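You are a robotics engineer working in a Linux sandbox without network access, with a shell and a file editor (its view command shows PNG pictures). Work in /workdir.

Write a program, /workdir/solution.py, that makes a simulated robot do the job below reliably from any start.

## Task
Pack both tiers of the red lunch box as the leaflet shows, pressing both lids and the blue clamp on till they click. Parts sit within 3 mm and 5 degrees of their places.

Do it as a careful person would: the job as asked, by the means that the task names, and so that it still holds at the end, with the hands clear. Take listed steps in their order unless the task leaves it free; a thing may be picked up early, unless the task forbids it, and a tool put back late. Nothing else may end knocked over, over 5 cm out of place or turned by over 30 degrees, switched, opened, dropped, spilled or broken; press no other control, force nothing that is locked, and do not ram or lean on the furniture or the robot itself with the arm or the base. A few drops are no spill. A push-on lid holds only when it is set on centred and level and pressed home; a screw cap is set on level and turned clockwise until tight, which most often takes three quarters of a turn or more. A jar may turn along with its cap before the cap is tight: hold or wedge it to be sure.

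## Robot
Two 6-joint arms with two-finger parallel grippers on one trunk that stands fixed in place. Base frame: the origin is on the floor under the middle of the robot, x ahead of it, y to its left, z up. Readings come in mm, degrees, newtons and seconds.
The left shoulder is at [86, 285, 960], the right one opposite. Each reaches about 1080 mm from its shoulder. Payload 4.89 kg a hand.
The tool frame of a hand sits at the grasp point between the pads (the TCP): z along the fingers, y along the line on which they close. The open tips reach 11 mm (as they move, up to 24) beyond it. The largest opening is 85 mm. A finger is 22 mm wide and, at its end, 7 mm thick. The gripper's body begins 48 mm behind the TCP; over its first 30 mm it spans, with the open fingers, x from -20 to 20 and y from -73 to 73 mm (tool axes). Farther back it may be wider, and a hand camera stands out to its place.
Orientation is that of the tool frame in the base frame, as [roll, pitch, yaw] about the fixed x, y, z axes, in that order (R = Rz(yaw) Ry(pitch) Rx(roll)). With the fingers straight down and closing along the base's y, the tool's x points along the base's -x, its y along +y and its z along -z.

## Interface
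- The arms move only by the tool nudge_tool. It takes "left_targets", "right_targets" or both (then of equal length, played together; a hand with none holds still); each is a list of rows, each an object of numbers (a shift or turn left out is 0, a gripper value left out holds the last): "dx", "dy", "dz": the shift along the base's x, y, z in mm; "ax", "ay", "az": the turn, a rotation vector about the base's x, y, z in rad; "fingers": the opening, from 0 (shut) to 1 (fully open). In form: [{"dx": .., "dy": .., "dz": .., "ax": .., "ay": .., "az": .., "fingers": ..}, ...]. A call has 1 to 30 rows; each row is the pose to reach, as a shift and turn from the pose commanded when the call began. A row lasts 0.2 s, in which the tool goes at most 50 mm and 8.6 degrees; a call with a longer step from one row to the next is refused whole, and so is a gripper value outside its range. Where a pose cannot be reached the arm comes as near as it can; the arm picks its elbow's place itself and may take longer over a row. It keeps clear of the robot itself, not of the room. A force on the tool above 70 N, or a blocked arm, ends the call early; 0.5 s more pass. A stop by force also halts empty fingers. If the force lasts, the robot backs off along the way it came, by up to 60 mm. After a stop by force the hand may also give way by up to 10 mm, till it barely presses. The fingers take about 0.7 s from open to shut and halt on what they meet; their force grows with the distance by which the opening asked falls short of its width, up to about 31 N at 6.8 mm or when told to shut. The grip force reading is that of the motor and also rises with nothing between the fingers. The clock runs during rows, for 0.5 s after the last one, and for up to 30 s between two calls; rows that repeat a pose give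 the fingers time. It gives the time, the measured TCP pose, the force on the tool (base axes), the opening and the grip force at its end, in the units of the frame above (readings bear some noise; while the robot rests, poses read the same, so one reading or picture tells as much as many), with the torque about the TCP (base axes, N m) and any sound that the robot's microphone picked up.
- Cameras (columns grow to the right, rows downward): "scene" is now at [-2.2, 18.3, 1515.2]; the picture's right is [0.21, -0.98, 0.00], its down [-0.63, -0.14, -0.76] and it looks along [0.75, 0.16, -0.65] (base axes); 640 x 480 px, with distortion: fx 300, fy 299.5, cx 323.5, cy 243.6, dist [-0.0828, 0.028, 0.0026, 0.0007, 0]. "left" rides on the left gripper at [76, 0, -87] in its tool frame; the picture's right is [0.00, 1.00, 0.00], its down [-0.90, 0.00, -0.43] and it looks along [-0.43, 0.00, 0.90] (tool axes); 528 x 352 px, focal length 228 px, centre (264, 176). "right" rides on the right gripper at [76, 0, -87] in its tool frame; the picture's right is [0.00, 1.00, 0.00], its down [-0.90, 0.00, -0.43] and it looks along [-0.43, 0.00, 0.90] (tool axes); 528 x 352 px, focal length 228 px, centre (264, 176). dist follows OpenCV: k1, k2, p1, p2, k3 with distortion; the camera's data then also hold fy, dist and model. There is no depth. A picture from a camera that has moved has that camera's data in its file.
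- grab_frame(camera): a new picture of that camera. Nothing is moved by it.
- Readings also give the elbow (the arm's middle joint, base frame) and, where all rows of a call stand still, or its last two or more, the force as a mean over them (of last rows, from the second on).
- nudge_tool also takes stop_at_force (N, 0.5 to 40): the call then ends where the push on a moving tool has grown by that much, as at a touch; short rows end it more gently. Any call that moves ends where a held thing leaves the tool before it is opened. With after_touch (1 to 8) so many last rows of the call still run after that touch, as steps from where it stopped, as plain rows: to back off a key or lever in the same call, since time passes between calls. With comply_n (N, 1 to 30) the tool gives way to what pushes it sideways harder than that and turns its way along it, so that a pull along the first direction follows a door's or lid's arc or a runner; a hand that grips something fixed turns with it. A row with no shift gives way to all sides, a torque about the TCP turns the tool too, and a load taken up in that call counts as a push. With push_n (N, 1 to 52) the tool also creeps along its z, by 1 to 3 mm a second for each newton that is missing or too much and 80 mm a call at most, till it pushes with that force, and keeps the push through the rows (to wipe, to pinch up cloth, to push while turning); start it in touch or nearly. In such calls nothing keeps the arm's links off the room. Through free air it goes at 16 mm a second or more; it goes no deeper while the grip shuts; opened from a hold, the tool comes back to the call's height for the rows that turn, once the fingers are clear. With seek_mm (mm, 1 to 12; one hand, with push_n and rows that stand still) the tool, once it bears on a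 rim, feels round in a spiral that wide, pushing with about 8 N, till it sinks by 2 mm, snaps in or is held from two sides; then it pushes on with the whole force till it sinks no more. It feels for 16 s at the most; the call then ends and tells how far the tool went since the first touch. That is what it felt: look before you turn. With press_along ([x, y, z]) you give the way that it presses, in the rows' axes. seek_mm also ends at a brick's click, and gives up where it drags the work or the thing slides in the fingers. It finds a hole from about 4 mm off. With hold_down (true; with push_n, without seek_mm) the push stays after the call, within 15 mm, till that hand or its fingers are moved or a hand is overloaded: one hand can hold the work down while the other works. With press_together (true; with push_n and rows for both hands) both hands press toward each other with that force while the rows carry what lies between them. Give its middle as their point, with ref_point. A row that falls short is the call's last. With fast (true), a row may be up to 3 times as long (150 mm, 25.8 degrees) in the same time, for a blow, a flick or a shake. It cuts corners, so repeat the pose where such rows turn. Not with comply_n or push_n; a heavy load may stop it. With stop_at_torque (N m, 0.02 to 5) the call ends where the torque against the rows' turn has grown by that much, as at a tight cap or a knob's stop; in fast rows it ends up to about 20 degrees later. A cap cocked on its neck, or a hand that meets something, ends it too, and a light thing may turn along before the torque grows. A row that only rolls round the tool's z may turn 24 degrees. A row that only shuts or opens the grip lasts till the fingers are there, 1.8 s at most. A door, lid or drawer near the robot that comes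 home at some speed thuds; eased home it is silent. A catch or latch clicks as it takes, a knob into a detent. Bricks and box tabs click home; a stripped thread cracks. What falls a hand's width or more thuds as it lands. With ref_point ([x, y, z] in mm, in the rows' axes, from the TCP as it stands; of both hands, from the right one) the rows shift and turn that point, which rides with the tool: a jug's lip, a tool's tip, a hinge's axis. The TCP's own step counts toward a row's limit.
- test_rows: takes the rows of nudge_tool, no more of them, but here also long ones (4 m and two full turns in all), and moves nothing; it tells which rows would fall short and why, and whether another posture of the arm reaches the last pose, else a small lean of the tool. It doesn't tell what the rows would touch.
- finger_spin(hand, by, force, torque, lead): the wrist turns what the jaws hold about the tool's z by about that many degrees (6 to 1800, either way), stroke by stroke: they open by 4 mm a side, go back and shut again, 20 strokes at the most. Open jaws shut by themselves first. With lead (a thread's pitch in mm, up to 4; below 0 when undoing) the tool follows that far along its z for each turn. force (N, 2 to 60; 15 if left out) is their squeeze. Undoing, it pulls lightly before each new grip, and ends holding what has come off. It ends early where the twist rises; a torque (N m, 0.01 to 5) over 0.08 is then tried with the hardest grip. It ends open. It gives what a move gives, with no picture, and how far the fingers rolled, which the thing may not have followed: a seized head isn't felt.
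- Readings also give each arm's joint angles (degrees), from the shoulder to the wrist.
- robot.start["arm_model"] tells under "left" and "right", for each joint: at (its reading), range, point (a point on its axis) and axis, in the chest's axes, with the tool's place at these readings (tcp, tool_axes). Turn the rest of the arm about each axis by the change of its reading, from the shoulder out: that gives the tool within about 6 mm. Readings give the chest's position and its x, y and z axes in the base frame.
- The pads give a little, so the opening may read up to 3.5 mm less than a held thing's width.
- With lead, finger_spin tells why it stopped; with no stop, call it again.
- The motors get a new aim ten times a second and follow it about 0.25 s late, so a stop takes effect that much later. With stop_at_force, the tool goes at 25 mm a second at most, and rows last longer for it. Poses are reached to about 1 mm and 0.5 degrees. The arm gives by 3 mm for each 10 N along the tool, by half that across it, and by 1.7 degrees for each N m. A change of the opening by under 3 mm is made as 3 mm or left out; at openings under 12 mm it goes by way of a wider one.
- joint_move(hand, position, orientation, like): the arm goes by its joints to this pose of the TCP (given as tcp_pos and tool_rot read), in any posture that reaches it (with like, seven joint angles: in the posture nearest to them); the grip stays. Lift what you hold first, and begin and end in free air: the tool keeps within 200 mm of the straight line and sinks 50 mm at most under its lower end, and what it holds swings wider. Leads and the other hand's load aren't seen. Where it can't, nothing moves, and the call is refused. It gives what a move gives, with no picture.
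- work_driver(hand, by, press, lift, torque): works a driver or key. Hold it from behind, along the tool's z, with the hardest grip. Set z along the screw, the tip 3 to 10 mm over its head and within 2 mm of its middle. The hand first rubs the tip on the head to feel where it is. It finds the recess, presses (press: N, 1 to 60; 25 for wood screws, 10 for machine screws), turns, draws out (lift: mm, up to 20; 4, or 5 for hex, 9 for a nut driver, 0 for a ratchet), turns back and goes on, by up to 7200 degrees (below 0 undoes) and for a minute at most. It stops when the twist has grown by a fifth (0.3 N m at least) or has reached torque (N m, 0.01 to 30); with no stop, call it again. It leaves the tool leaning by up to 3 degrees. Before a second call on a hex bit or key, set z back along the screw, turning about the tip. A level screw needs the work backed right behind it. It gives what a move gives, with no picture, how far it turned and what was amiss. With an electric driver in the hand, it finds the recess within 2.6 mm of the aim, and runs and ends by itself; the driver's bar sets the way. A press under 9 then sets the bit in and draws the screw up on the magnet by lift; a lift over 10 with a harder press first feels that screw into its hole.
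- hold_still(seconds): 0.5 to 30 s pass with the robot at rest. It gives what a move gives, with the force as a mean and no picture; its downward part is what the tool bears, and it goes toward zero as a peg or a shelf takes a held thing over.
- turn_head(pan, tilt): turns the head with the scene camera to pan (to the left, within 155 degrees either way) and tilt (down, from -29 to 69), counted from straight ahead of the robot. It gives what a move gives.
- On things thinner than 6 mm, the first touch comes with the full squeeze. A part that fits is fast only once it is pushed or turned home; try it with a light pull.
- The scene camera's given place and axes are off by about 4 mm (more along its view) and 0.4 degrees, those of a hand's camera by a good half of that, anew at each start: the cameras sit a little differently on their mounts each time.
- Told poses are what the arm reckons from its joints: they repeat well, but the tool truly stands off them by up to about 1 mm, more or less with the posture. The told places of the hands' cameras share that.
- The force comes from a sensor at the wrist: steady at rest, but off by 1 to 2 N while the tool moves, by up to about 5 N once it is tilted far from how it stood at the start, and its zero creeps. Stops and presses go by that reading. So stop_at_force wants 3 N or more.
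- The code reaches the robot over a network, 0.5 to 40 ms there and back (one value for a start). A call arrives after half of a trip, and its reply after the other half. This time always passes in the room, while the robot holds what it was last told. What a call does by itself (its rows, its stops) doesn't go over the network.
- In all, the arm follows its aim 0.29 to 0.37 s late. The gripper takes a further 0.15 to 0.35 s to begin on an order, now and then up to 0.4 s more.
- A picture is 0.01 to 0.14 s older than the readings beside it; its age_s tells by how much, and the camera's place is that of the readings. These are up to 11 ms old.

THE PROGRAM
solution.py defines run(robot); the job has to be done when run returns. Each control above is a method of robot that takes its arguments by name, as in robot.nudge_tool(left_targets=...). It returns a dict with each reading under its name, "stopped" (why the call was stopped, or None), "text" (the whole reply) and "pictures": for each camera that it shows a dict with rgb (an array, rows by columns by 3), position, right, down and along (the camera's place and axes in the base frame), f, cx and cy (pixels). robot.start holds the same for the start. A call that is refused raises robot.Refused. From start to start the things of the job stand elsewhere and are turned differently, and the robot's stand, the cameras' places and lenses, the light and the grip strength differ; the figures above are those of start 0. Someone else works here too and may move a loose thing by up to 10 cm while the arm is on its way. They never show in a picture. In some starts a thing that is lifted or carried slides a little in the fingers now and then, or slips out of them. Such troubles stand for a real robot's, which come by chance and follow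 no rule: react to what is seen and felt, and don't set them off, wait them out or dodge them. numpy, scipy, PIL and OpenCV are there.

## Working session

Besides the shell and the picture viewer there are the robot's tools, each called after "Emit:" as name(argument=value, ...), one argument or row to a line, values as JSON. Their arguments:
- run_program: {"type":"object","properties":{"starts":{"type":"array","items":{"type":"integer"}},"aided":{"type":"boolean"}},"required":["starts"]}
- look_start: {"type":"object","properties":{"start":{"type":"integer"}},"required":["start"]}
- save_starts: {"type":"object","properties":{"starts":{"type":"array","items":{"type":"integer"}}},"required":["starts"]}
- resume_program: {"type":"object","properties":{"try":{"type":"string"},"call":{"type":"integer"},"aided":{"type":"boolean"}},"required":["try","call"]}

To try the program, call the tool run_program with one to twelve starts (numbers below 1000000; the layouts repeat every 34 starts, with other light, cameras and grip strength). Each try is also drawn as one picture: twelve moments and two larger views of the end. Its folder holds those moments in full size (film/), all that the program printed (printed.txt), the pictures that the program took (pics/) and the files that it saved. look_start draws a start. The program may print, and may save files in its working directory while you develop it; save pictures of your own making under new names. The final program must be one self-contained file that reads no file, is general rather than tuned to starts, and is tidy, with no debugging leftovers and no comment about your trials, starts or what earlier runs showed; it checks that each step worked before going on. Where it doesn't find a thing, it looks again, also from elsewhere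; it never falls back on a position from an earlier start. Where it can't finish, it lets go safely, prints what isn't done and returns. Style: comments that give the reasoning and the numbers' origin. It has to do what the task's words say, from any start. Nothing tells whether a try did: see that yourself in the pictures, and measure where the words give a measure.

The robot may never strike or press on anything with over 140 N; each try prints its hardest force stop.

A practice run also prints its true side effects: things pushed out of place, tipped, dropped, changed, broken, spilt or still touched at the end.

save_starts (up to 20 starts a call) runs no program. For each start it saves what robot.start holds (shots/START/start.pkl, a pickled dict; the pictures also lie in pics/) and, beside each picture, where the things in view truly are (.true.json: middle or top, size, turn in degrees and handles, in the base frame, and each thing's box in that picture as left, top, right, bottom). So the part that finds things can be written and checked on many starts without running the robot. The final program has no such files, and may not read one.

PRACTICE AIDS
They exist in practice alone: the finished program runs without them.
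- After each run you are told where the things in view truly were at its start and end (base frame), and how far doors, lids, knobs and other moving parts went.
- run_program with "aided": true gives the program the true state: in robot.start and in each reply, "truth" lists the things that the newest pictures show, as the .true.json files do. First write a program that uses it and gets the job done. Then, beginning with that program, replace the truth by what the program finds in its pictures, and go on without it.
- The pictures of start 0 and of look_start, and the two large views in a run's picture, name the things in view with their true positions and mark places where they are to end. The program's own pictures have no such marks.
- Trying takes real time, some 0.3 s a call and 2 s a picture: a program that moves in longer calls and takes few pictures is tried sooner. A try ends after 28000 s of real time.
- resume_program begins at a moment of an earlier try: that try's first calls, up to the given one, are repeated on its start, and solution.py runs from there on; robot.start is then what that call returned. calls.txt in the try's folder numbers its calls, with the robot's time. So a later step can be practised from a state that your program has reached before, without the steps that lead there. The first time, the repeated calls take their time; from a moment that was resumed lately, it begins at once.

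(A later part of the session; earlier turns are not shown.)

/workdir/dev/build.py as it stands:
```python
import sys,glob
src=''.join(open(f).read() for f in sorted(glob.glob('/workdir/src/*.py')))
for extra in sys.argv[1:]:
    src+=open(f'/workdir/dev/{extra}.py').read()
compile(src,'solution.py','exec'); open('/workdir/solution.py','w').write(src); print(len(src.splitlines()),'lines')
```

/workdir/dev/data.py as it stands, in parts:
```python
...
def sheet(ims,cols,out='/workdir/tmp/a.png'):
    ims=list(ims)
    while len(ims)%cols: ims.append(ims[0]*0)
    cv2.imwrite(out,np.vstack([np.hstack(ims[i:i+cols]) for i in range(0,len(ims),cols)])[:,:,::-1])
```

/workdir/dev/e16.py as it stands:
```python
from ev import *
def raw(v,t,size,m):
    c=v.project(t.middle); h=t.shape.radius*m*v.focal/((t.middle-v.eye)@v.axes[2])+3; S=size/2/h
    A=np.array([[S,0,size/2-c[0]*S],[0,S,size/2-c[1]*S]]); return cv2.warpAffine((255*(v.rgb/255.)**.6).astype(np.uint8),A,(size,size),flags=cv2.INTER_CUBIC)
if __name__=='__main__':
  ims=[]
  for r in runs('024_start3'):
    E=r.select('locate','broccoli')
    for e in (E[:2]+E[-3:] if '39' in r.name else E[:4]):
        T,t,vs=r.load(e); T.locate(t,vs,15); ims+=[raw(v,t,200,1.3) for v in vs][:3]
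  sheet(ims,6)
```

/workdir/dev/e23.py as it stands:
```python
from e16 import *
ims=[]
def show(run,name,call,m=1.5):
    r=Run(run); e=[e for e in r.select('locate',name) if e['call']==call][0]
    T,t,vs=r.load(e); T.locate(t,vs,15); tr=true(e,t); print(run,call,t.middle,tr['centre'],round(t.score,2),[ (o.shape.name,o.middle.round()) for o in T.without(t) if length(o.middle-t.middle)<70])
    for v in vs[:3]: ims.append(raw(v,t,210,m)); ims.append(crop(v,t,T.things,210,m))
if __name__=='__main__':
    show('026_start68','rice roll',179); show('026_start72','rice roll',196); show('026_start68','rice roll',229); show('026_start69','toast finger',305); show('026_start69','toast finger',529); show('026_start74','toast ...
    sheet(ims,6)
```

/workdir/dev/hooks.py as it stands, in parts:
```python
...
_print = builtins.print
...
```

```bash
cd /workdir/dev; sed -n 259,300p ../runs/026_start69/calls.txt | grep -v hold_still | cut -c1-200; grep -h "close w52.0" ../runs/02[246]*/log.txt | sed 's/.*close //' | awk '{print $3}' | sort | tr '\n' ' ' | sed 's/.*49.9[^ ]* //'; echo; grep -n "gives\|SLACK\|ask" ../src/*.py | head -5; cat > e24.py <<'E'
from e23 import *
show('026_start69','toast finger',258,1.2); show('026_start69','toast finger',305,1.2); show('026_start69','toast finger',404,1.2); show('026_start69','toast finger',220,1.2)
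sheet(ims,6)
E
python e24.py
```

```text
259 531.1 s nudge_tool
260 536.0 s nudge_tool
261 537.9 s nudge_tool
262 537.9 s grab_frame
263 539.1 s nudge_tool
264 541.4 s nudge_tool
265 543.5 s nudge_tool
266 546.4 s nudge_tool
271 552.2 s nudge_tool
272 555.1 s nudge_tool
277 561.1 s nudge_tool
278 564.4 s nudge_tool
283 570.1 s nudge_tool
284 573.4 s nudge_tool
289 579.4 s nudge_tool
290 582.7 s nudge_tool
295 588.6 s nudge_tool
296 590.5 s nudge_tool
297 592.0 s nudge_tool
298 594.3 s nudge_tool
299 597.3 s nudge_tool
300 597.3 s grab_frame
47.3/1.8 47.4/2.1 47.6/1.4 47.6/1.5 47.7/1.5 47.7/1.5 47.7/1.6 47.7/1.8 48.0/1.3 48.0/1.4 48.0/1.6 48.0/1.9 48.1/1.2 48.4/1.4 48.5/1.4 48.6/0.6 48.7/0.8 48.7/0.9 48.7/1.4 48.8/0.7 48.8/0.8 48.8/1.0 48.9/1.2 49.0/1.1 49.0/1.1 49.0/1.3 49.1/0.9 49.1/1.4 49.2/0.2 49.2/0.8 49.2/0.9 49.2/0.9 49.2/0.9 49.2/1.0 49.2/1.0 49.2/1.0 49.2/1.1 49.2/1.2 49.2/1.2 49.2/1.2 49.2/1.3 49.2/1.3 49.2/1.3 49.2/1.4 49.2/1.4 49.2/1.5 49.2/1.6 49.2/1.7 49.2/1.9 49.2/2.2 49.3/1.1 49.3/1.1 49.3/1.1 49.3/1.2 49.3/1.5 49.6/0.6 49.6/0.8 49.6/0.8 49.6/0.9 49.6/1.0 49.6/1.1 49.6/1.4 49.6/1.4 49.6/1.6 49.7/0.4 49.7/0.5 49.7/1.6 49.8/0.9 50.0/0.8 50.9/3.9 51.1/1.1 51.1/1.4 51.1/1.5 51.1/1.5 51.1/1.7 51.1/2.0 51.2/1.0 51.2/1.2 51.2/1.3 51.2/1.3 51.2/1.3 51.2/1.3 51.2/1.7 51.2/1.8 51.2/1.9 51.3/1.5 51.3/2.2 51.5/0.9 51.5/0.9 51.5/0.9 51.5/0.9 51.5/1.0 51.5/1.1 51.5/1.1 51.5/1.1 51.5/1.2 51.6/0.3 51.6/0.6 51.6/0.6 51.6/0.6 51.6/0.7 51.6/0.7 51.6/0.7 51.6/0.8 51.6/0.8 51.6/0.9 51.6/0.9 51.6/0.9 51.6/1.0 51.6/1.0 51.6/1.1 51.6/1.1 51.6/1.1 51.6/1.1 51.6/1.1 51.6/1.1 51.6/1.2 51.6/1.3 51.6/1.3 51.6/1.3 51.6/1.6 51.6/1.7 51.7/1.1 51.7/1.3 52.0/0.4 52.0/0.9 52.1/28.8 54.5/0.2 
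../src/c_vision.py:21:    """One picture, with the fingers masked out.  The camera's place is worked out from
../src/c_vision.py:29:        self.free = self.finger_mask(opening)
../src/c_vision.py:47:    def finger_mask(self, opening):
../src/c_vision.py:58:        """A copy in which a part in the hand is masked out too."""
../src/c_vision.py:125:        def closed(mask, size):
026_start69 258 [ 639.96 -353.78  739.71] [640.0, -354.0, 740.0] 0.66 [('tomato', array([ 678., -353.,  741.]))]
026_start69 305 [ 640.64 -355.37  739.71] [640.0, -354.0, 740.0] 0.5 [('tomato', array([ 678., -353.,  741.]))]
026_start69 404 [ 732.6  -422.65  739.7 ] [732.0, -424.0, 740.0] 0.53 []
026_start69 220 [ 718.61 -362.79  739.72] [719.0, -363.0, 740.0] 0.65 [('tomato', array([ 678., -353.,  741.]))]
```

View /workdir/tmp/a.png

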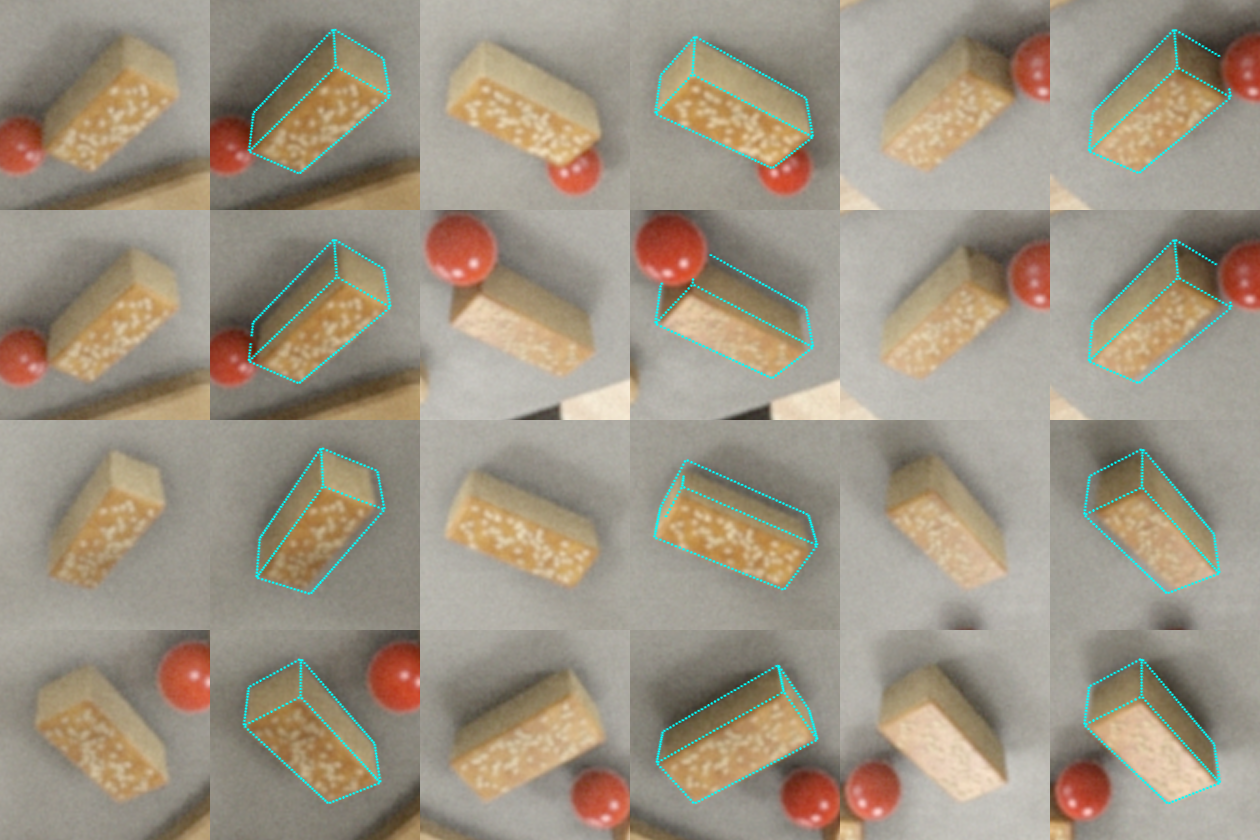

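```bash
cd /workdir/dev; sed -n 196,234p ../runs/026_start72/calls.txt | awk '{printf "%s:%s:%s ", $1, $2, substr($4,1,1)}'; echo; sed -n 305,325p ../runs/026_start69/calls.txt | awk '{printf "%s:%s:%s ", $1, $2, substr($4,1,1)}'; echo
cat > exp10.py <<'E'


def run(robot):
    def order(w, n=11):
        r = robot.nudge_tool(right_targets=[dict(fingers=(w - 0.4) / 85)] * n)
        _print(f"ask {w} n{n} -> {r['right_width']} / {r['right_grasp_force']} t {r['time_s']} {r['stopped']}")
        return r
    _print(robot.start['right_width'], robot.start['right_grasp_force'], robot.start['right_tcp_pos'])
    for k in range(8):
        r = order(22.0, 1)
    _print(r['text'][:900])
E
python build.py hooks exp10
```

```text
196:400.6:g 197:405.1:n 198:410.0:n 199:414.9:n 200:416.1:n 201:416.1:g 202:417.2:n 203:419.5:n 204:422.8:n 205:423.9:h 206:424.9:h 207:425.9:h 208:427.0:h 209:428.9:n 210:432.0:n 211:433.0:h 212:434.0:h 213:435.1:h 214:436.1:h 215:437.8:n 216:440.9:n 217:441.9:h 218:443.0:h 219:444.0:h 220:445.0:h 221:446.9:n 222:450.2:n 223:451.3:h 224:452.3:h 225:453.3:h 226:454.4:h 227:456.3:n 228:459.6:n 229:460.6:h 230:461.6:h 231:462.7:h 232:463.7:h 233:465.6:n 234:467.5:n 
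305:611.1:g 306:617.9:n 307:622.8:n 308:624.7:n 309:624.8:g 310:625.9:n 311:628.2:n 312:631.5:n 313:632.5:h 314:633.5:h 315:634.5:h 316:635.5:h 317:637.0:n 318:640.3:n 319:641.3:h 320:642.4:h 321:643.4:h 322:644.4:h 323:645.9:n 324:649.2:n 325:650.2:h 
2325 lines
```

Emit:
resume_program(
  try="026_start69",
  call=264,
  aided=true,
)

```text
start 69: the program ran to its end; ended at 549 s after 8 calls; force stops 0; side effects: none; picture: runs/027_start69/film.png
truly, at the start (base frame, mm): lunch box middle [776.0, 144.0, 753.0], turned -94.0 degrees; box divider middle [657.0, 274.0, 747.0], turned 19.0 degrees; side dish tier middle [801.0, 335.0, 753.0], turned -4.0 degrees; rice roll middle [653.0, 72.0, 745.0], turned -70.0 degrees; rice roll middle [843.0, -230.0, 757.0], turned -137.0 degrees; rice roll middle [680.0, -23.0, 757.0], turned -58.0 degrees; sesame toast finger middle [640.0, -354.0, 740.0], turned 114.0 degrees; sesame toast finger middle [719.0, -363.0, 740.0], turned -26.0 degrees; salad cup middle [719.0, -150.0, 755.0], turned -2.0 degrees; stew cup middle [812.0, 2.0, 755.0], turned -17.0 degrees; omelette slice middle [689.0, -238.0, 754.0], turned -42.0 degrees; omelette slice middle [968.0, 200.0, 742.0], turned 3.0 degrees; small sausage middle [919.0, 108.0, 739.0], turned 143.0 degrees; small sausage middle [831.0, -348.0, 739.0], turned 135.0 degrees; cherry tomato middle [868.0, 42.0, 741.0], turned 83.0 degrees; cherry tomato middle [680.0, -354.0, 741.0], turned 180.0 degrees
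truly, at the end (base frame, mm): lunch box middle [776.0, 144.0, 753.0], turned -94.0 degrees; box divider middle [774.0, 118.0, 751.0], turned -94.0 degrees; side dish tier middle [801.0, 335.0, 753.0], turned -4.0 degrees; rice roll middle [778.0, 174.0, 749.0], turned -93.0 degrees; rice roll middle [780.0, 208.0, 749.0], turned -93.0 degrees; rice roll middle [775.0, 138.0, 749.0], turned -90.0 degrees; sesame toast finger middle [640.0, -354.0, 740.0], turned 113.0 degrees; sesame toast finger middle [773.0, 101.0, 744.0], turned 86.0 degrees; salad cup middle [719.0, -150.0, 755.0], turned -2.0 degrees; stew cup middle [812.0, 2.0, 755.0], turned -17.0 degrees; omelette slice middle [689.0, -238.0, 754.0], turned -42.0 degrees; omelette slice middle [968.0, 200.0, 742.0], turned 3.0 degrees; small sausage middle [919.0, 108.0, 739.0], turned 143.0 degrees; small sausage middle [831.0, -348.0, 739.0], turned 135.0 degrees; cherry tomato middle [868.0, 42.0, 741.0], turned 83.0 degrees; cherry tomato middle [680.0, -354.0, 741.0], turned 180.0 degrees
38.7 0.2 [639.7, -353.9, 756.3]
ask 22.0 n1 -> 19.2 / 26.9 t 542.6 None
ask 22.0 n1 -> 24.3 / 0.1 t 543.5 stopped in row 1 (right hand): the held thing left the tool; the commanded pose is now the measured one
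ask 22.0 n1 -> 21.1 / 0.0 t 544.4 None
ask 22.0 n1 -> 21.1 / 0.1 t 545.3 None
ask 22.0 n1 -> 21.1 / 0.1 t 546.2 None
ask 22.0 n1 -> 21.1 / 0.1 t 547.1 None
ask 22.0 n1 -> 21.1 / 0.1 t 548.0 None
ask 22.0 n1 -> 21.1 / 0.1 t 548.9 None
time_s: 548.9
left_tcp_pos: [450.4, 560.0, 1049.6]
left_tool_rot: [-180.0, -0.2, -179.9]
left_contact_force: [0.2, -0.4, 0.1]
left_mean force: [0.34, -0.42, 0.18]
left_ft_torque: [0.05, 0.03, -0.02]
left_width: 84.5
left_grasp_force: 0.0
left_joint angles: [-38.5, -12.2, 0.0, 114.5, 102.1, 90.2, -38.4]
left_elbow: [-5.9, 358.8, 1375.0]
right_tcp_pos: [639.9, -353.9, 756.4]
right_tool_rot: [-179.9, -0.1, -156.5]
right_contact_force: [0.9, 0.5, 0.8]
right_mean force: [0.5, 0.6, 0.82]
right_ft_torque: [-0.08, 0.12, 0.03]
right_width: 21.1
right_grasp_force: 0.1
right_joint angles: [-6.7, 33.7, 0.0, 109.9, 143.5, 90.1, -30.2]
right_elbow: [294.9, -440.9, 1314.0]
right joints allow a turn about the tool's z of: [200.0, -140.0]
chest position: [0.0, -0.0, 960.0]
chest axes: [[1.0, 0.0, 0.0], [0.0, 1.0, 0.0], [0.0, 0.0, 1.0]]
head pan, tilt: [10.8, 44.7]
```

```bash
cd /workdir/dev; cat > exp10.py <<'E'


def run(robot):
    def order(w, n=1):
        return robot.nudge_tool(right_targets=[dict(fingers=(w - 0.4) / 85)] * n)['right_width']
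    out = []
    for B in (22, 37.9, 51.2):
        for d in (3, 3.8, 5, 6, 8, 10, 13, 16.7, 20, 30):
            order(85); order(B + d, 4); a = robot.hold_still(seconds=1)['right_width']
            s = [order(B)] + [robot.hold_still(seconds=0.5)['right_width'] for _ in range(3)]
            out.append(f'{B} +{d} from {a}: {s}')
    open('out.txt', 'w').write('\n'.join(out))
E
python build.py hooks exp10
```

```text
2326 lines
```

Emit:
run_program(
  starts=[69],
  aided=true,
)

```text
start 69: the program ran to its end; ended at 289 s after 210 calls; force stops 0; side effects: none; picture: runs/028_start69/film.png
truly, at the start (base frame, mm): lunch box middle [776.0, 144.0, 753.0], turned -94.0 degrees; box divider middle [657.0, 274.0, 747.0], turned 19.0 degrees; side dish tier middle [801.0, 335.0, 753.0], turned -4.0 degrees; rice roll middle [653.0, 72.0, 745.0], turned -70.0 degrees; rice roll middle [843.0, -230.0, 757.0], turned -137.0 degrees; rice roll middle [680.0, -23.0, 757.0], turned -58.0 degrees; sesame toast finger middle [640.0, -354.0, 740.0], turned 114.0 degrees; sesame toast finger middle [719.0, -363.0, 740.0], turned -26.0 degrees; salad cup middle [719.0, -150.0, 755.0], turned -2.0 degrees; stew cup middle [812.0, 2.0, 755.0], turned -17.0 degrees; omelette slice middle [689.0, -238.0, 754.0], turned -42.0 degrees; omelette slice middle [968.0, 200.0, 742.0], turned 3.0 degrees; small sausage middle [919.0, 108.0, 739.0], turned 143.0 degrees; small sausage middle [831.0, -348.0, 739.0], turned 135.0 degrees; cherry tomato middle [868.0, 42.0, 741.0], turned 83.0 degrees; cherry tomato middle [680.0, -354.0, 741.0], turned 180.0 degrees
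truly, at the end (base frame, mm): lunch box middle [776.0, 144.0, 753.0], turned -94.0 degrees; box divider middle [657.0, 274.0, 747.0], turned 19.0 degrees; side dish tier middle [801.0, 335.0, 753.0], turned -4.0 degrees; rice roll middle [653.0, 72.0, 745.0], turned -70.0 degrees; rice roll middle [843.0, -230.0, 757.0], turned -137.0 degrees; rice roll middle [680.0, -23.0, 757.0], turned -58.0 degrees; sesame toast finger middle [640.0, -354.0, 740.0], turned 114.0 degrees; sesame toast finger middle [719.0, -363.0, 740.0], turned -26.0 degrees; salad cup middle [719.0, -150.0, 755.0], turned -2.0 degrees; stew cup middle [812.0, 2.0, 755.0], turned -17.0 degrees; omelette slice middle [689.0, -238.0, 754.0], turned -42.0 degrees; omelette slice middle [968.0, 200.0, 742.0], turned 3.0 degrees; small sausage middle [919.0, 108.0, 739.0], turned 143.0 degrees; small sausage middle [831.0, -348.0, 739.0], turned 135.0 degrees; cherry tomato middle [868.0, 42.0, 741.0], turned 83.0 degrees; cherry tomato middle [680.0, -354.0, 741.0], turned 180.0 degrees
```

```bash
cat /workdir/runs/028_start69/out.txt
```

```text
22 +3 from 24.3: [21.6, 21.6, 21.6, 21.6]
22 +3.8 from 25.6: [21.6, 21.6, 21.6, 21.6]
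22 +5 from 26.9: [21.6, 21.6, 21.6, 21.6]
22 +6 from 28.0: [22.1, 22.1, 22.1, 22.1]
22 +8 from 29.1: [21.1, 21.1, 21.1, 21.1]
22 +10 from 32.0: [22.1, 22.1, 22.1, 22.1]
22 +13 from 34.7: [22.1, 22.1, 22.1, 22.1]
22 +16.7 from 38.1: [22.1, 22.1, 22.1, 22.1]
22 +20 from 41.9: [21.1, 21.1, 21.1, 21.1]
22 +30 from 52.0: [22.1, 22.1, 22.1, 22.1]
37.9 +3 from 40.8: [38.1, 38.1, 38.1, 38.1]
37.9 +3.8 from 41.6: [37.6, 37.6, 37.6, 37.6]
37.9 +5 from 43.2: [38.1, 38.1, 38.1, 38.1]
37.9 +6 from 44.0: [38.1, 38.1, 38.1, 38.1]
37.9 +8 from 45.6: [37.6, 37.6, 37.6, 37.6]
37.9 +10 from 48.0: [38.1, 38.1, 38.1, 38.1]
37.9 +13 from 50.4: [37.6, 37.6, 37.6, 37.6]
37.9 +16.7 from 54.4: [37.6, 37.6, 37.6, 37.6]
37.9 +20 from 57.9: [38.1, 38.1, 38.1, 38.1]
37.9 +30 from 68.0: [38.1, 38.1, 38.1, 38.1]
51.2 +3 from 54.4: [51.5, 51.5, 51.5, 51.5]
51.2 +3.8 from 54.4: [51.5, 51.5, 51.5, 51.5]
51.2 +5 from 56.3: [51.5, 51.5, 51.5, 51.5]
51.2 +6 from 57.6: [51.5, 51.5, 51.5, 51.5]
51.2 +8 from 59.5: [51.5, 51.5, 51.5, 51.5]
51.2 +10 from 61.6: [51.5, 51.5, 51.5, 51.5]
51.2 +13 from 64.3: [51.2, 51.2, 51.2, 51.2]
51.2 +16.7 from 67.2: [51.2, 51.2, 51.2, 51.2]
51.2 +20 from 71.2: [51.2, 51.2, 51.2, 51.2]
51.2 +30 from 81.3: [51.2, 51.2, 51.2, 51.2]
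```

```bash
cd /workdir; wc -l src/*.py; cat src/a_geometry.py src/b_shapes.py
```

```text
   157 src/a_geometry.py
   168 src/b_shapes.py
   358 src/c_vision.py
   420 src/d_table.py
   323 src/e_arm.py
   243 src/f_plan.py
   441 src/g_job.py
  2110 total
"""Pack the two-tier lunch box as its leaflet shows.

The hand cameras survey the table and a 3-D model of every part is fitted to the
edges in their pictures.  Each part is then looked at closely, gripped, measured
again in the hand, set into its place and measured there.  A part that lies on its
side, or that no single arm can take to its place, is first set down upright on a
free spot.  Lengths are in mm, angles in degrees, forces in N; a pose is a 4 x 4
matrix in the base frame.
"""
import collections
import copy
import functools
import itertools

import cv2
import numpy as np
from numpy.linalg import inv as inverse
from scipy import ndimage
from scipy.spatial import ConvexHull, cKDTree
from scipy.spatial.transform import Rotation

X, Y, Z = np.eye(3)
TABLE = 730.0       # the table's height; each arm's readings are tied to it by a touch


class Trouble(Exception):
    """Something that keeps the job from being finished."""


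class Mishap(Exception):
    """Something that spoils one move; a fresh look and another try may mend it."""


# ------------------------------------------------------------------ geometry

def pose(place=(0, 0, 0), axes=np.eye(3)):
    matrix = np.eye(4)
    matrix[:3, :3], matrix[:3, 3] = axes, place
    return matrix


def turn(vector):
    """Rotation matrix of a rotation vector in degrees."""
    return cv2.Rodrigues(np.radians(np.asarray(vector, float)))[0]


def turn_vector(axes):
    return Rotation.from_matrix(axes).as_rotvec(degrees=True)


def moved(matrix, points):
    return points @ matrix[:3, :3].T + matrix[:3, 3]


def shifted(matrix, shift):
    return pose(matrix[:3, 3] + shift, matrix[:3, :3])


def unit(vector):
    return vector / np.maximum(np.linalg.norm(vector, axis=-1, keepdims=True), 1e-9)


def length(vector):
    return float(np.linalg.norm(vector))


def angle(a, b):
    return float(np.degrees(np.arccos(np.clip(a @ b, -1, 1))))


def heading(vector):
    return float(np.degrees(np.arctan2(vector[1], vector[0])))


def turn_onto(a, b):
    """The shortest rotation that takes direction a to direction b."""
    axis = np.cross(a, b)
    if length(axis) < 1e-6:
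        axis = np.cross(a, X if abs(a[0]) < 0.9 else Y)
    return turn(unit(axis) * angle(a, b))


def block(xs, ys, zs):
    return np.array(list(itertools.product(xs, ys, zs)), float)


def rounded(long, wide, radius, z, steps=4, x=0):
    """The corners of a level rectangle with rounded corners, anticlockwise."""
    points = []
    for k, (sx, sy) in enumerate(((1, 1), (-1, 1), (-1, -1), (1, -1))):
        for a in np.radians(np.linspace(90 * k, 90 * k + 90, steps)):
            points.append((x + sx * (long / 2 - radius) + radius * np.cos(a),
                           sy * (wide / 2 - radius) + radius * np.sin(a), z))
    return np.array(points)


def slab(long, wide, radius, low, high, x=0):
    return np.vstack([rounded(long, wide, radius, z, x=x) for z in (low, high)])


def lathed(profile, steps=20):
    """Points of a body of revolution about z; the profile lists (radius, z)."""
    around = np.linspace(0, 2 * np.pi, steps, endpoint=False)
    return np.array([(r * np.cos(a), r * np.sin(a), z) for r, z in profile for a in around])


def wall(thick, low, high):
    """The 172 x 104 wall of a box part, as convex pieces."""
    rings = [rounded(172 - 2 * t, 104 - 2 * t, 12 - t, z, 3) for t in (0, thick) for z in (low, high)]
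    return [np.array([ring[k] for ring in rings for k in (i - 1, i)]) for i in range(12)]


def edge_rows(a, b, normal, other, inner, spacing):
    """Samples of the edge a-b: place, direction, the two faces' normals, and
    whether it also shows when both faces are in view."""
    count = max(1, round(length(b - a) / spacing))
    places = a + np.outer((np.arange(count) + 0.5) / count, b - a)
    return np.hstack([places, np.tile(np.r_[unit(b - a), normal, other, inner], (count, 1))])


def hull_edges(points, spacing):
    hull = ConvexHull(points)
    rows = []
    for i, (face, neighbours) in enumerate(zip(hull.simplices, hull.neighbors)):
        for k, j in enumerate(neighbours):
            normal, other = hull.equations[[i, j], :3]
            bend = angle(normal, other)
            if j > i and bend > 1:
                rows.append(edge_rows(*points[np.delete(face, k)], normal, other, bend > 70, spacing))
    return np.vstack(rows)


def loop_edges(loop, spacing, facing=None):
    """Samples of a line drawn on a surface that faces one way, or else outward."""
    rows = []
    for a, b in zip(loop, np.roll(loop, 1, 0)):
        normal = unit((a + b) / 2 - loop.mean(0)) if facing is None else facing
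        rows.append(edge_rows(a, b, normal, normal, True, spacing))
    return np.vstack(rows)


def skin(points, spacing):
    """Points all over the hull of these points, each with its normal."""
    hull = ConvexHull(points)
    rows = []
    for face, plane in zip(hull.simplices, hull.equations):
        corners = points[face]
        n = int(np.linalg.norm(corners - np.roll(corners, 1, 0), axis=1).max() / spacing) + 1
        i, j = np.triu_indices(n + 1)
        places = np.c_[i, j - i, n - j] @ corners / n
        rows.append(np.hstack([places, np.tile(plane[:3], (len(places), 1))]))
    rows = np.vstack(rows)
    return rows[np.unique(np.floor(rows[:, :3] / spacing + 0.37), axis=0, return_index=True)[1]]


def hull_planes(points):
    return np.unique(ConvexHull(points).equations.round(3), axis=0)


# -------------------------------------------------------------------- shapes

class Shape:
    """A rigid part: convex solids, and the edges that a camera can see of them.

    The solids are given standing on z = 0 with their length along x; the part's own
    frame sits in their middle.  `outline` replaces the solids where their edges
    would not be the visible ones, and `lines` adds loops as (points, facing).
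    """

    def __init__(self, name, colour, solids, outline=None, lines=(), form='flat'):
        self.name, self.colour, self.form = name, colour, form
        corners = np.vstack(solids)
        self.half = np.ptp(corners, axis=0) / 2
        middle = Z * self.half[2]
        self.radius = np.linalg.norm(corners - middle, axis=1).max()
        self.corners = (corners - middle)[ConvexHull(corners).vertices]
        self.outline = [points - middle for points in outline or solids]
        self.planes = [hull_planes(points - middle) for points in solids]
        spacing = float(np.clip(self.radius / 20, 1.5, 6))
        self.edges = np.vstack([hull_edges(points, spacing) for points in self.outline]
                               + [loop_edges(loop - middle, spacing, facing) for loop, facing in lines])
        self.skin = np.vstack([skin(points - middle, 2 if self.radius < 150 else 5) for points in solids])
        self.sparse = self.skin[np.random.default_rng(0).permutation(len(self.skin))[:150]]


def lying(points, height):
    """Lays a body that was built along z down along x, its axis at this height."""
    return points[:, ::-1] + Z * height


def cushion(size, radius):
    """A block with all edges rounded."""
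    fan = unit(np.array([v for v in itertools.product((0, 1), repeat=3) if any(v)], float))
    octant = np.array(size) / 2 - radius + radius * fan
    return np.vstack([octant * signs for signs in block(*[(-1, 1)] * 3)]) + Z * size[2] / 2


def arc(radius, height, start):
    """The profile of a squashed ball, from this latitude up."""
    return [(radius * np.cos(a), height / 2 * (1 + np.sin(a))) for a in np.radians(np.arange(start, 83, 16.4))]


def roll_section(x, inset=0.0):
    """A section through a rice roll: a superellipse, 32.4 wide and 30.8 high with the grains."""
    around = np.linspace(0, 2 * np.pi, 24, endpoint=False)
    y, z = (np.sign(value) * np.abs(value) ** 0.76 for value in (np.cos(around), np.sin(around)))
    return np.c_[np.full(24, x), (16.2 - inset) * y, 15.4 + (15.4 - inset) * z]


def cup(name, colour):
    return Shape(name, colour, [lathed([(18.8, 0), (23, 27)], 24)],        # with its flutes
                 outline=[lathed([(18.3, 0), (22.4, 27)], 24)], form='round')


# Sizes as measured with the hand cameras and by touch.
BOX = Shape('lunch box', 'red',
            wall(3, 0, 46) + [slab(166, 98, 9, 0, 4)]
            + [block((x - 2, x + 2), (52 * s, 55.5 * s), (10, 40)) for x in (-17, 17) for s in (-1, 1)],
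            outline=[np.vstack([slab(172, 104, 12, 1.7, 46), rounded(169, 101, 10.5, 0)])],
            lines=[(rounded(166, 98, 9, 46), Z)])
DIVIDER = Shape('divider', 'green',
                [block((-46.2, 46.2), (-1.45, 1.45), (0, 34.2))]
                + [block((46.2 * s, 48.3 * s), (-6.9, 6.9), (0, 34.2)) for s in (-1, 1)])
INNER_LID = Shape('white lid', 'white',
                  wall(6.5, 7, 21) + [slab(165, 97, 8.5, 0, 2.5), block((-30, 30), (-3, 3), (2.5, 15))],
                  outline=[slab(172, 104, 12, 7, 21)], lines=[(rounded(159, 91, 5.5, 21), Z)])
TIER = Shape('upper tier', 'black', wall(3, 7, 46) + [slab(158, 90, 5, 0, 8.7)],
             outline=[slab(172, 104, 12, 7, 45.5)], lines=[(rounded(166, 98, 9, 45.5), Z)])
LID = Shape('red lid', 'red',
            [slab(172, 104, 12, 7, 9.7), slab(165, 97, 8.5, 0, 7)]
            + [slab(52, 26, 8, 9.7, 21.5, x) for x in (-42.5, 42.5)],
            outline=[slab(172, 104, 12, 7, 9.7)])
CLAMP = Shape('clamp', 'blue',
              [block((-55.5, 55.5), (-14, 14), (92.5, 95)), block((-25, 25), (-4, 4), (95, 115))]
              + [block((53 * s, 55.5 * s), (-14, 14), (0, 92.5)) for s in (-1, 1)])
ROLL = Shape('rice roll', 'rice',
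             [np.vstack([roll_section(s * x, inset) for s in (-1, 1) for x, inset in ((21, 0), (26, 3.9))])],
             lines=[(roll_section(x), None) for x in (-8.7, 8.7)], form='long')
TOAST = Shape('toast finger', 'toast', [block((-26, 26), (-11.4, 11.4), (0, 19.4))], form='long')
OMELETTE = Shape('omelette slice', 'yellow', [cushion((40.3, 20.3, 24.2), 5)], form='long')
SAUSAGE = Shape('sausage', 'sausage',
                [lying(lathed([(r, s * x) for r, x in ((8.8, 14.2), (7.6, 18), (4.8, 20.9), (1.5, 22))
                               for s in (-1, 1)], 16), 8.8)], form='long')
SALAD, STEW = cup('salad cup', 'salad'), cup('stew cup', 'orange')
TOMATO = Shape('tomato', 'tomato', [lathed(arc(11.9, 22, -82))], form='round')
BROCCOLI = Shape('broccoli', 'green', [lathed([(6.3, 0), (11, 9.7)] + arc(11.9, 24.4, 0))], form='round')
BOARD = Shape('board', 'wood', [slab(320, 310, 15, 0, 12)], outline=[slab(320, 310, 15, 11.8, 12)])
# An A3 sheet that leans back by 30 degrees, toward +y.
LEAFLET = Shape('leaflet', 'white',
                [block((-210, 210), (0, 1), (-148.5, 148.5)) @ turn(X * 30) + Z * 129])

# Ranges of hue, saturation and brightness, in a picture that is balanced on the
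# grey table and scaled so that the table's brightness is 1.
COLOURS = {
    'table': ((-60, 300), (0, 0.13), (0.5, 1.35)),
    'white': ((-60, 300), (0, 0.2), (1.17, 9)),
    'black': ((-60, 300), (0, 0.45), (0, 0.42)),
    'red': ((-12, 10), (0.45, 1), (0.2, 9)),
    'tomato': ((-8, 10), (0.5, 1), (0.5, 9)),
    'sausage': ((7.5, 19), (0.35, 0.78), (0.45, 9)),
    'orange': ((10, 31), (0.55, 1), (0.3, 9)),
    'wood': ((27, 44), (0.2, 0.62), (0.4, 9)),
    'yellow': ((38, 52), (0.56, 1), (0.5, 9)),
    'green': ((70, 160), (0.22, 1), (0.12, 9)),
    'blue': ((205, 245), (0.28, 1), (0.12, 9)),
}
# Colours that may be taken for one another.
LOOK_ALIKES = ({'red', 'tomato', 'sausage', 'orange'}, {'orange', 'toast', 'yellow', 'salad'},
               {'green', 'salad'}, {'white', 'black', 'rice'}, {'rice', 'salad'})


class Thing:
    """One thing on the table: a shape and where it is believed to be."""

    def __init__(self, shape, place):
        self.shape, self.pose = shape, place
        self.score = 0.0     # how well the pictures bear the pose out, 0 to 1
        self.packed = shape is BOX      # whether it goes along with the box
        self.level = TABLE              # the height of its bottom, if it is packed
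        self.origin = None              # where it was last picked up
        self.mishaps = 0                # how often moving it went wrong

    @property
    def middle(self):
        return self.pose[:3, 3]

    @property
    def tilt(self):
        return angle(self.pose[:3, 2], Z)

    def corners(self):
        return moved(self.pose, self.shape.corners)

    def cloud(self):
        return moved(self.pose, self.shape.skin[:, :3])

    def covers(self, points, margin=0):
        """Which points lie over its rectangular footprint."""
        local = moved(inverse(self.pose), points)
        return (np.abs(local[..., :2]) < self.shape.half[:2] + margin).all(-1)


# ------------------------------------------------------------------- gripper

def tip_reach(opening):
    """How far the tips reach beyond the TCP: they swing on links of 57.5 mm."""
    return np.sqrt(57.5 ** 2 - (opening / 2 - 5.7) ** 2) - 33


def hand_blocks(opening):
    """The hand as blocks (x0, x1, y0, y1, z0, z1) in the tool frame, mirrored in y.
    The outline was measured from the other hand's camera."""
    gap, tip = opening / 2, tip_reach(opening)
    return np.array([
        (-11, 11, gap, gap + 7, tip - 38, tip),                   # pad
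        (-7.5, 7.5, gap + 7, gap + 13.5, tip - 38, tip - 6.5),    # its backing
        (-15, 15, gap, gap + 15.5, tip - 47, tip - 38),           # knuckle
        (-14, 14, gap, gap + 24, tip - 47, tip - 42),
        (-18, 18, gap, gap + 35, tip - 62, tip - 45),             # outer link
        (-20, 20, 0, max(gap + 42, 66), -105, tip - 60),
        (-20, 20, 0, 40, -105, -48),                              # palm
        (-39, 39, 0, 42, -200, -98),                              # body
        (-58, -30, 0, 18, -130, -83),                             # housing
        (30, 94, 0, 16, -130, -78),                               # camera on its stalk
        (-62, 62, 0, 62, -305, -180)])                            # wrist
```

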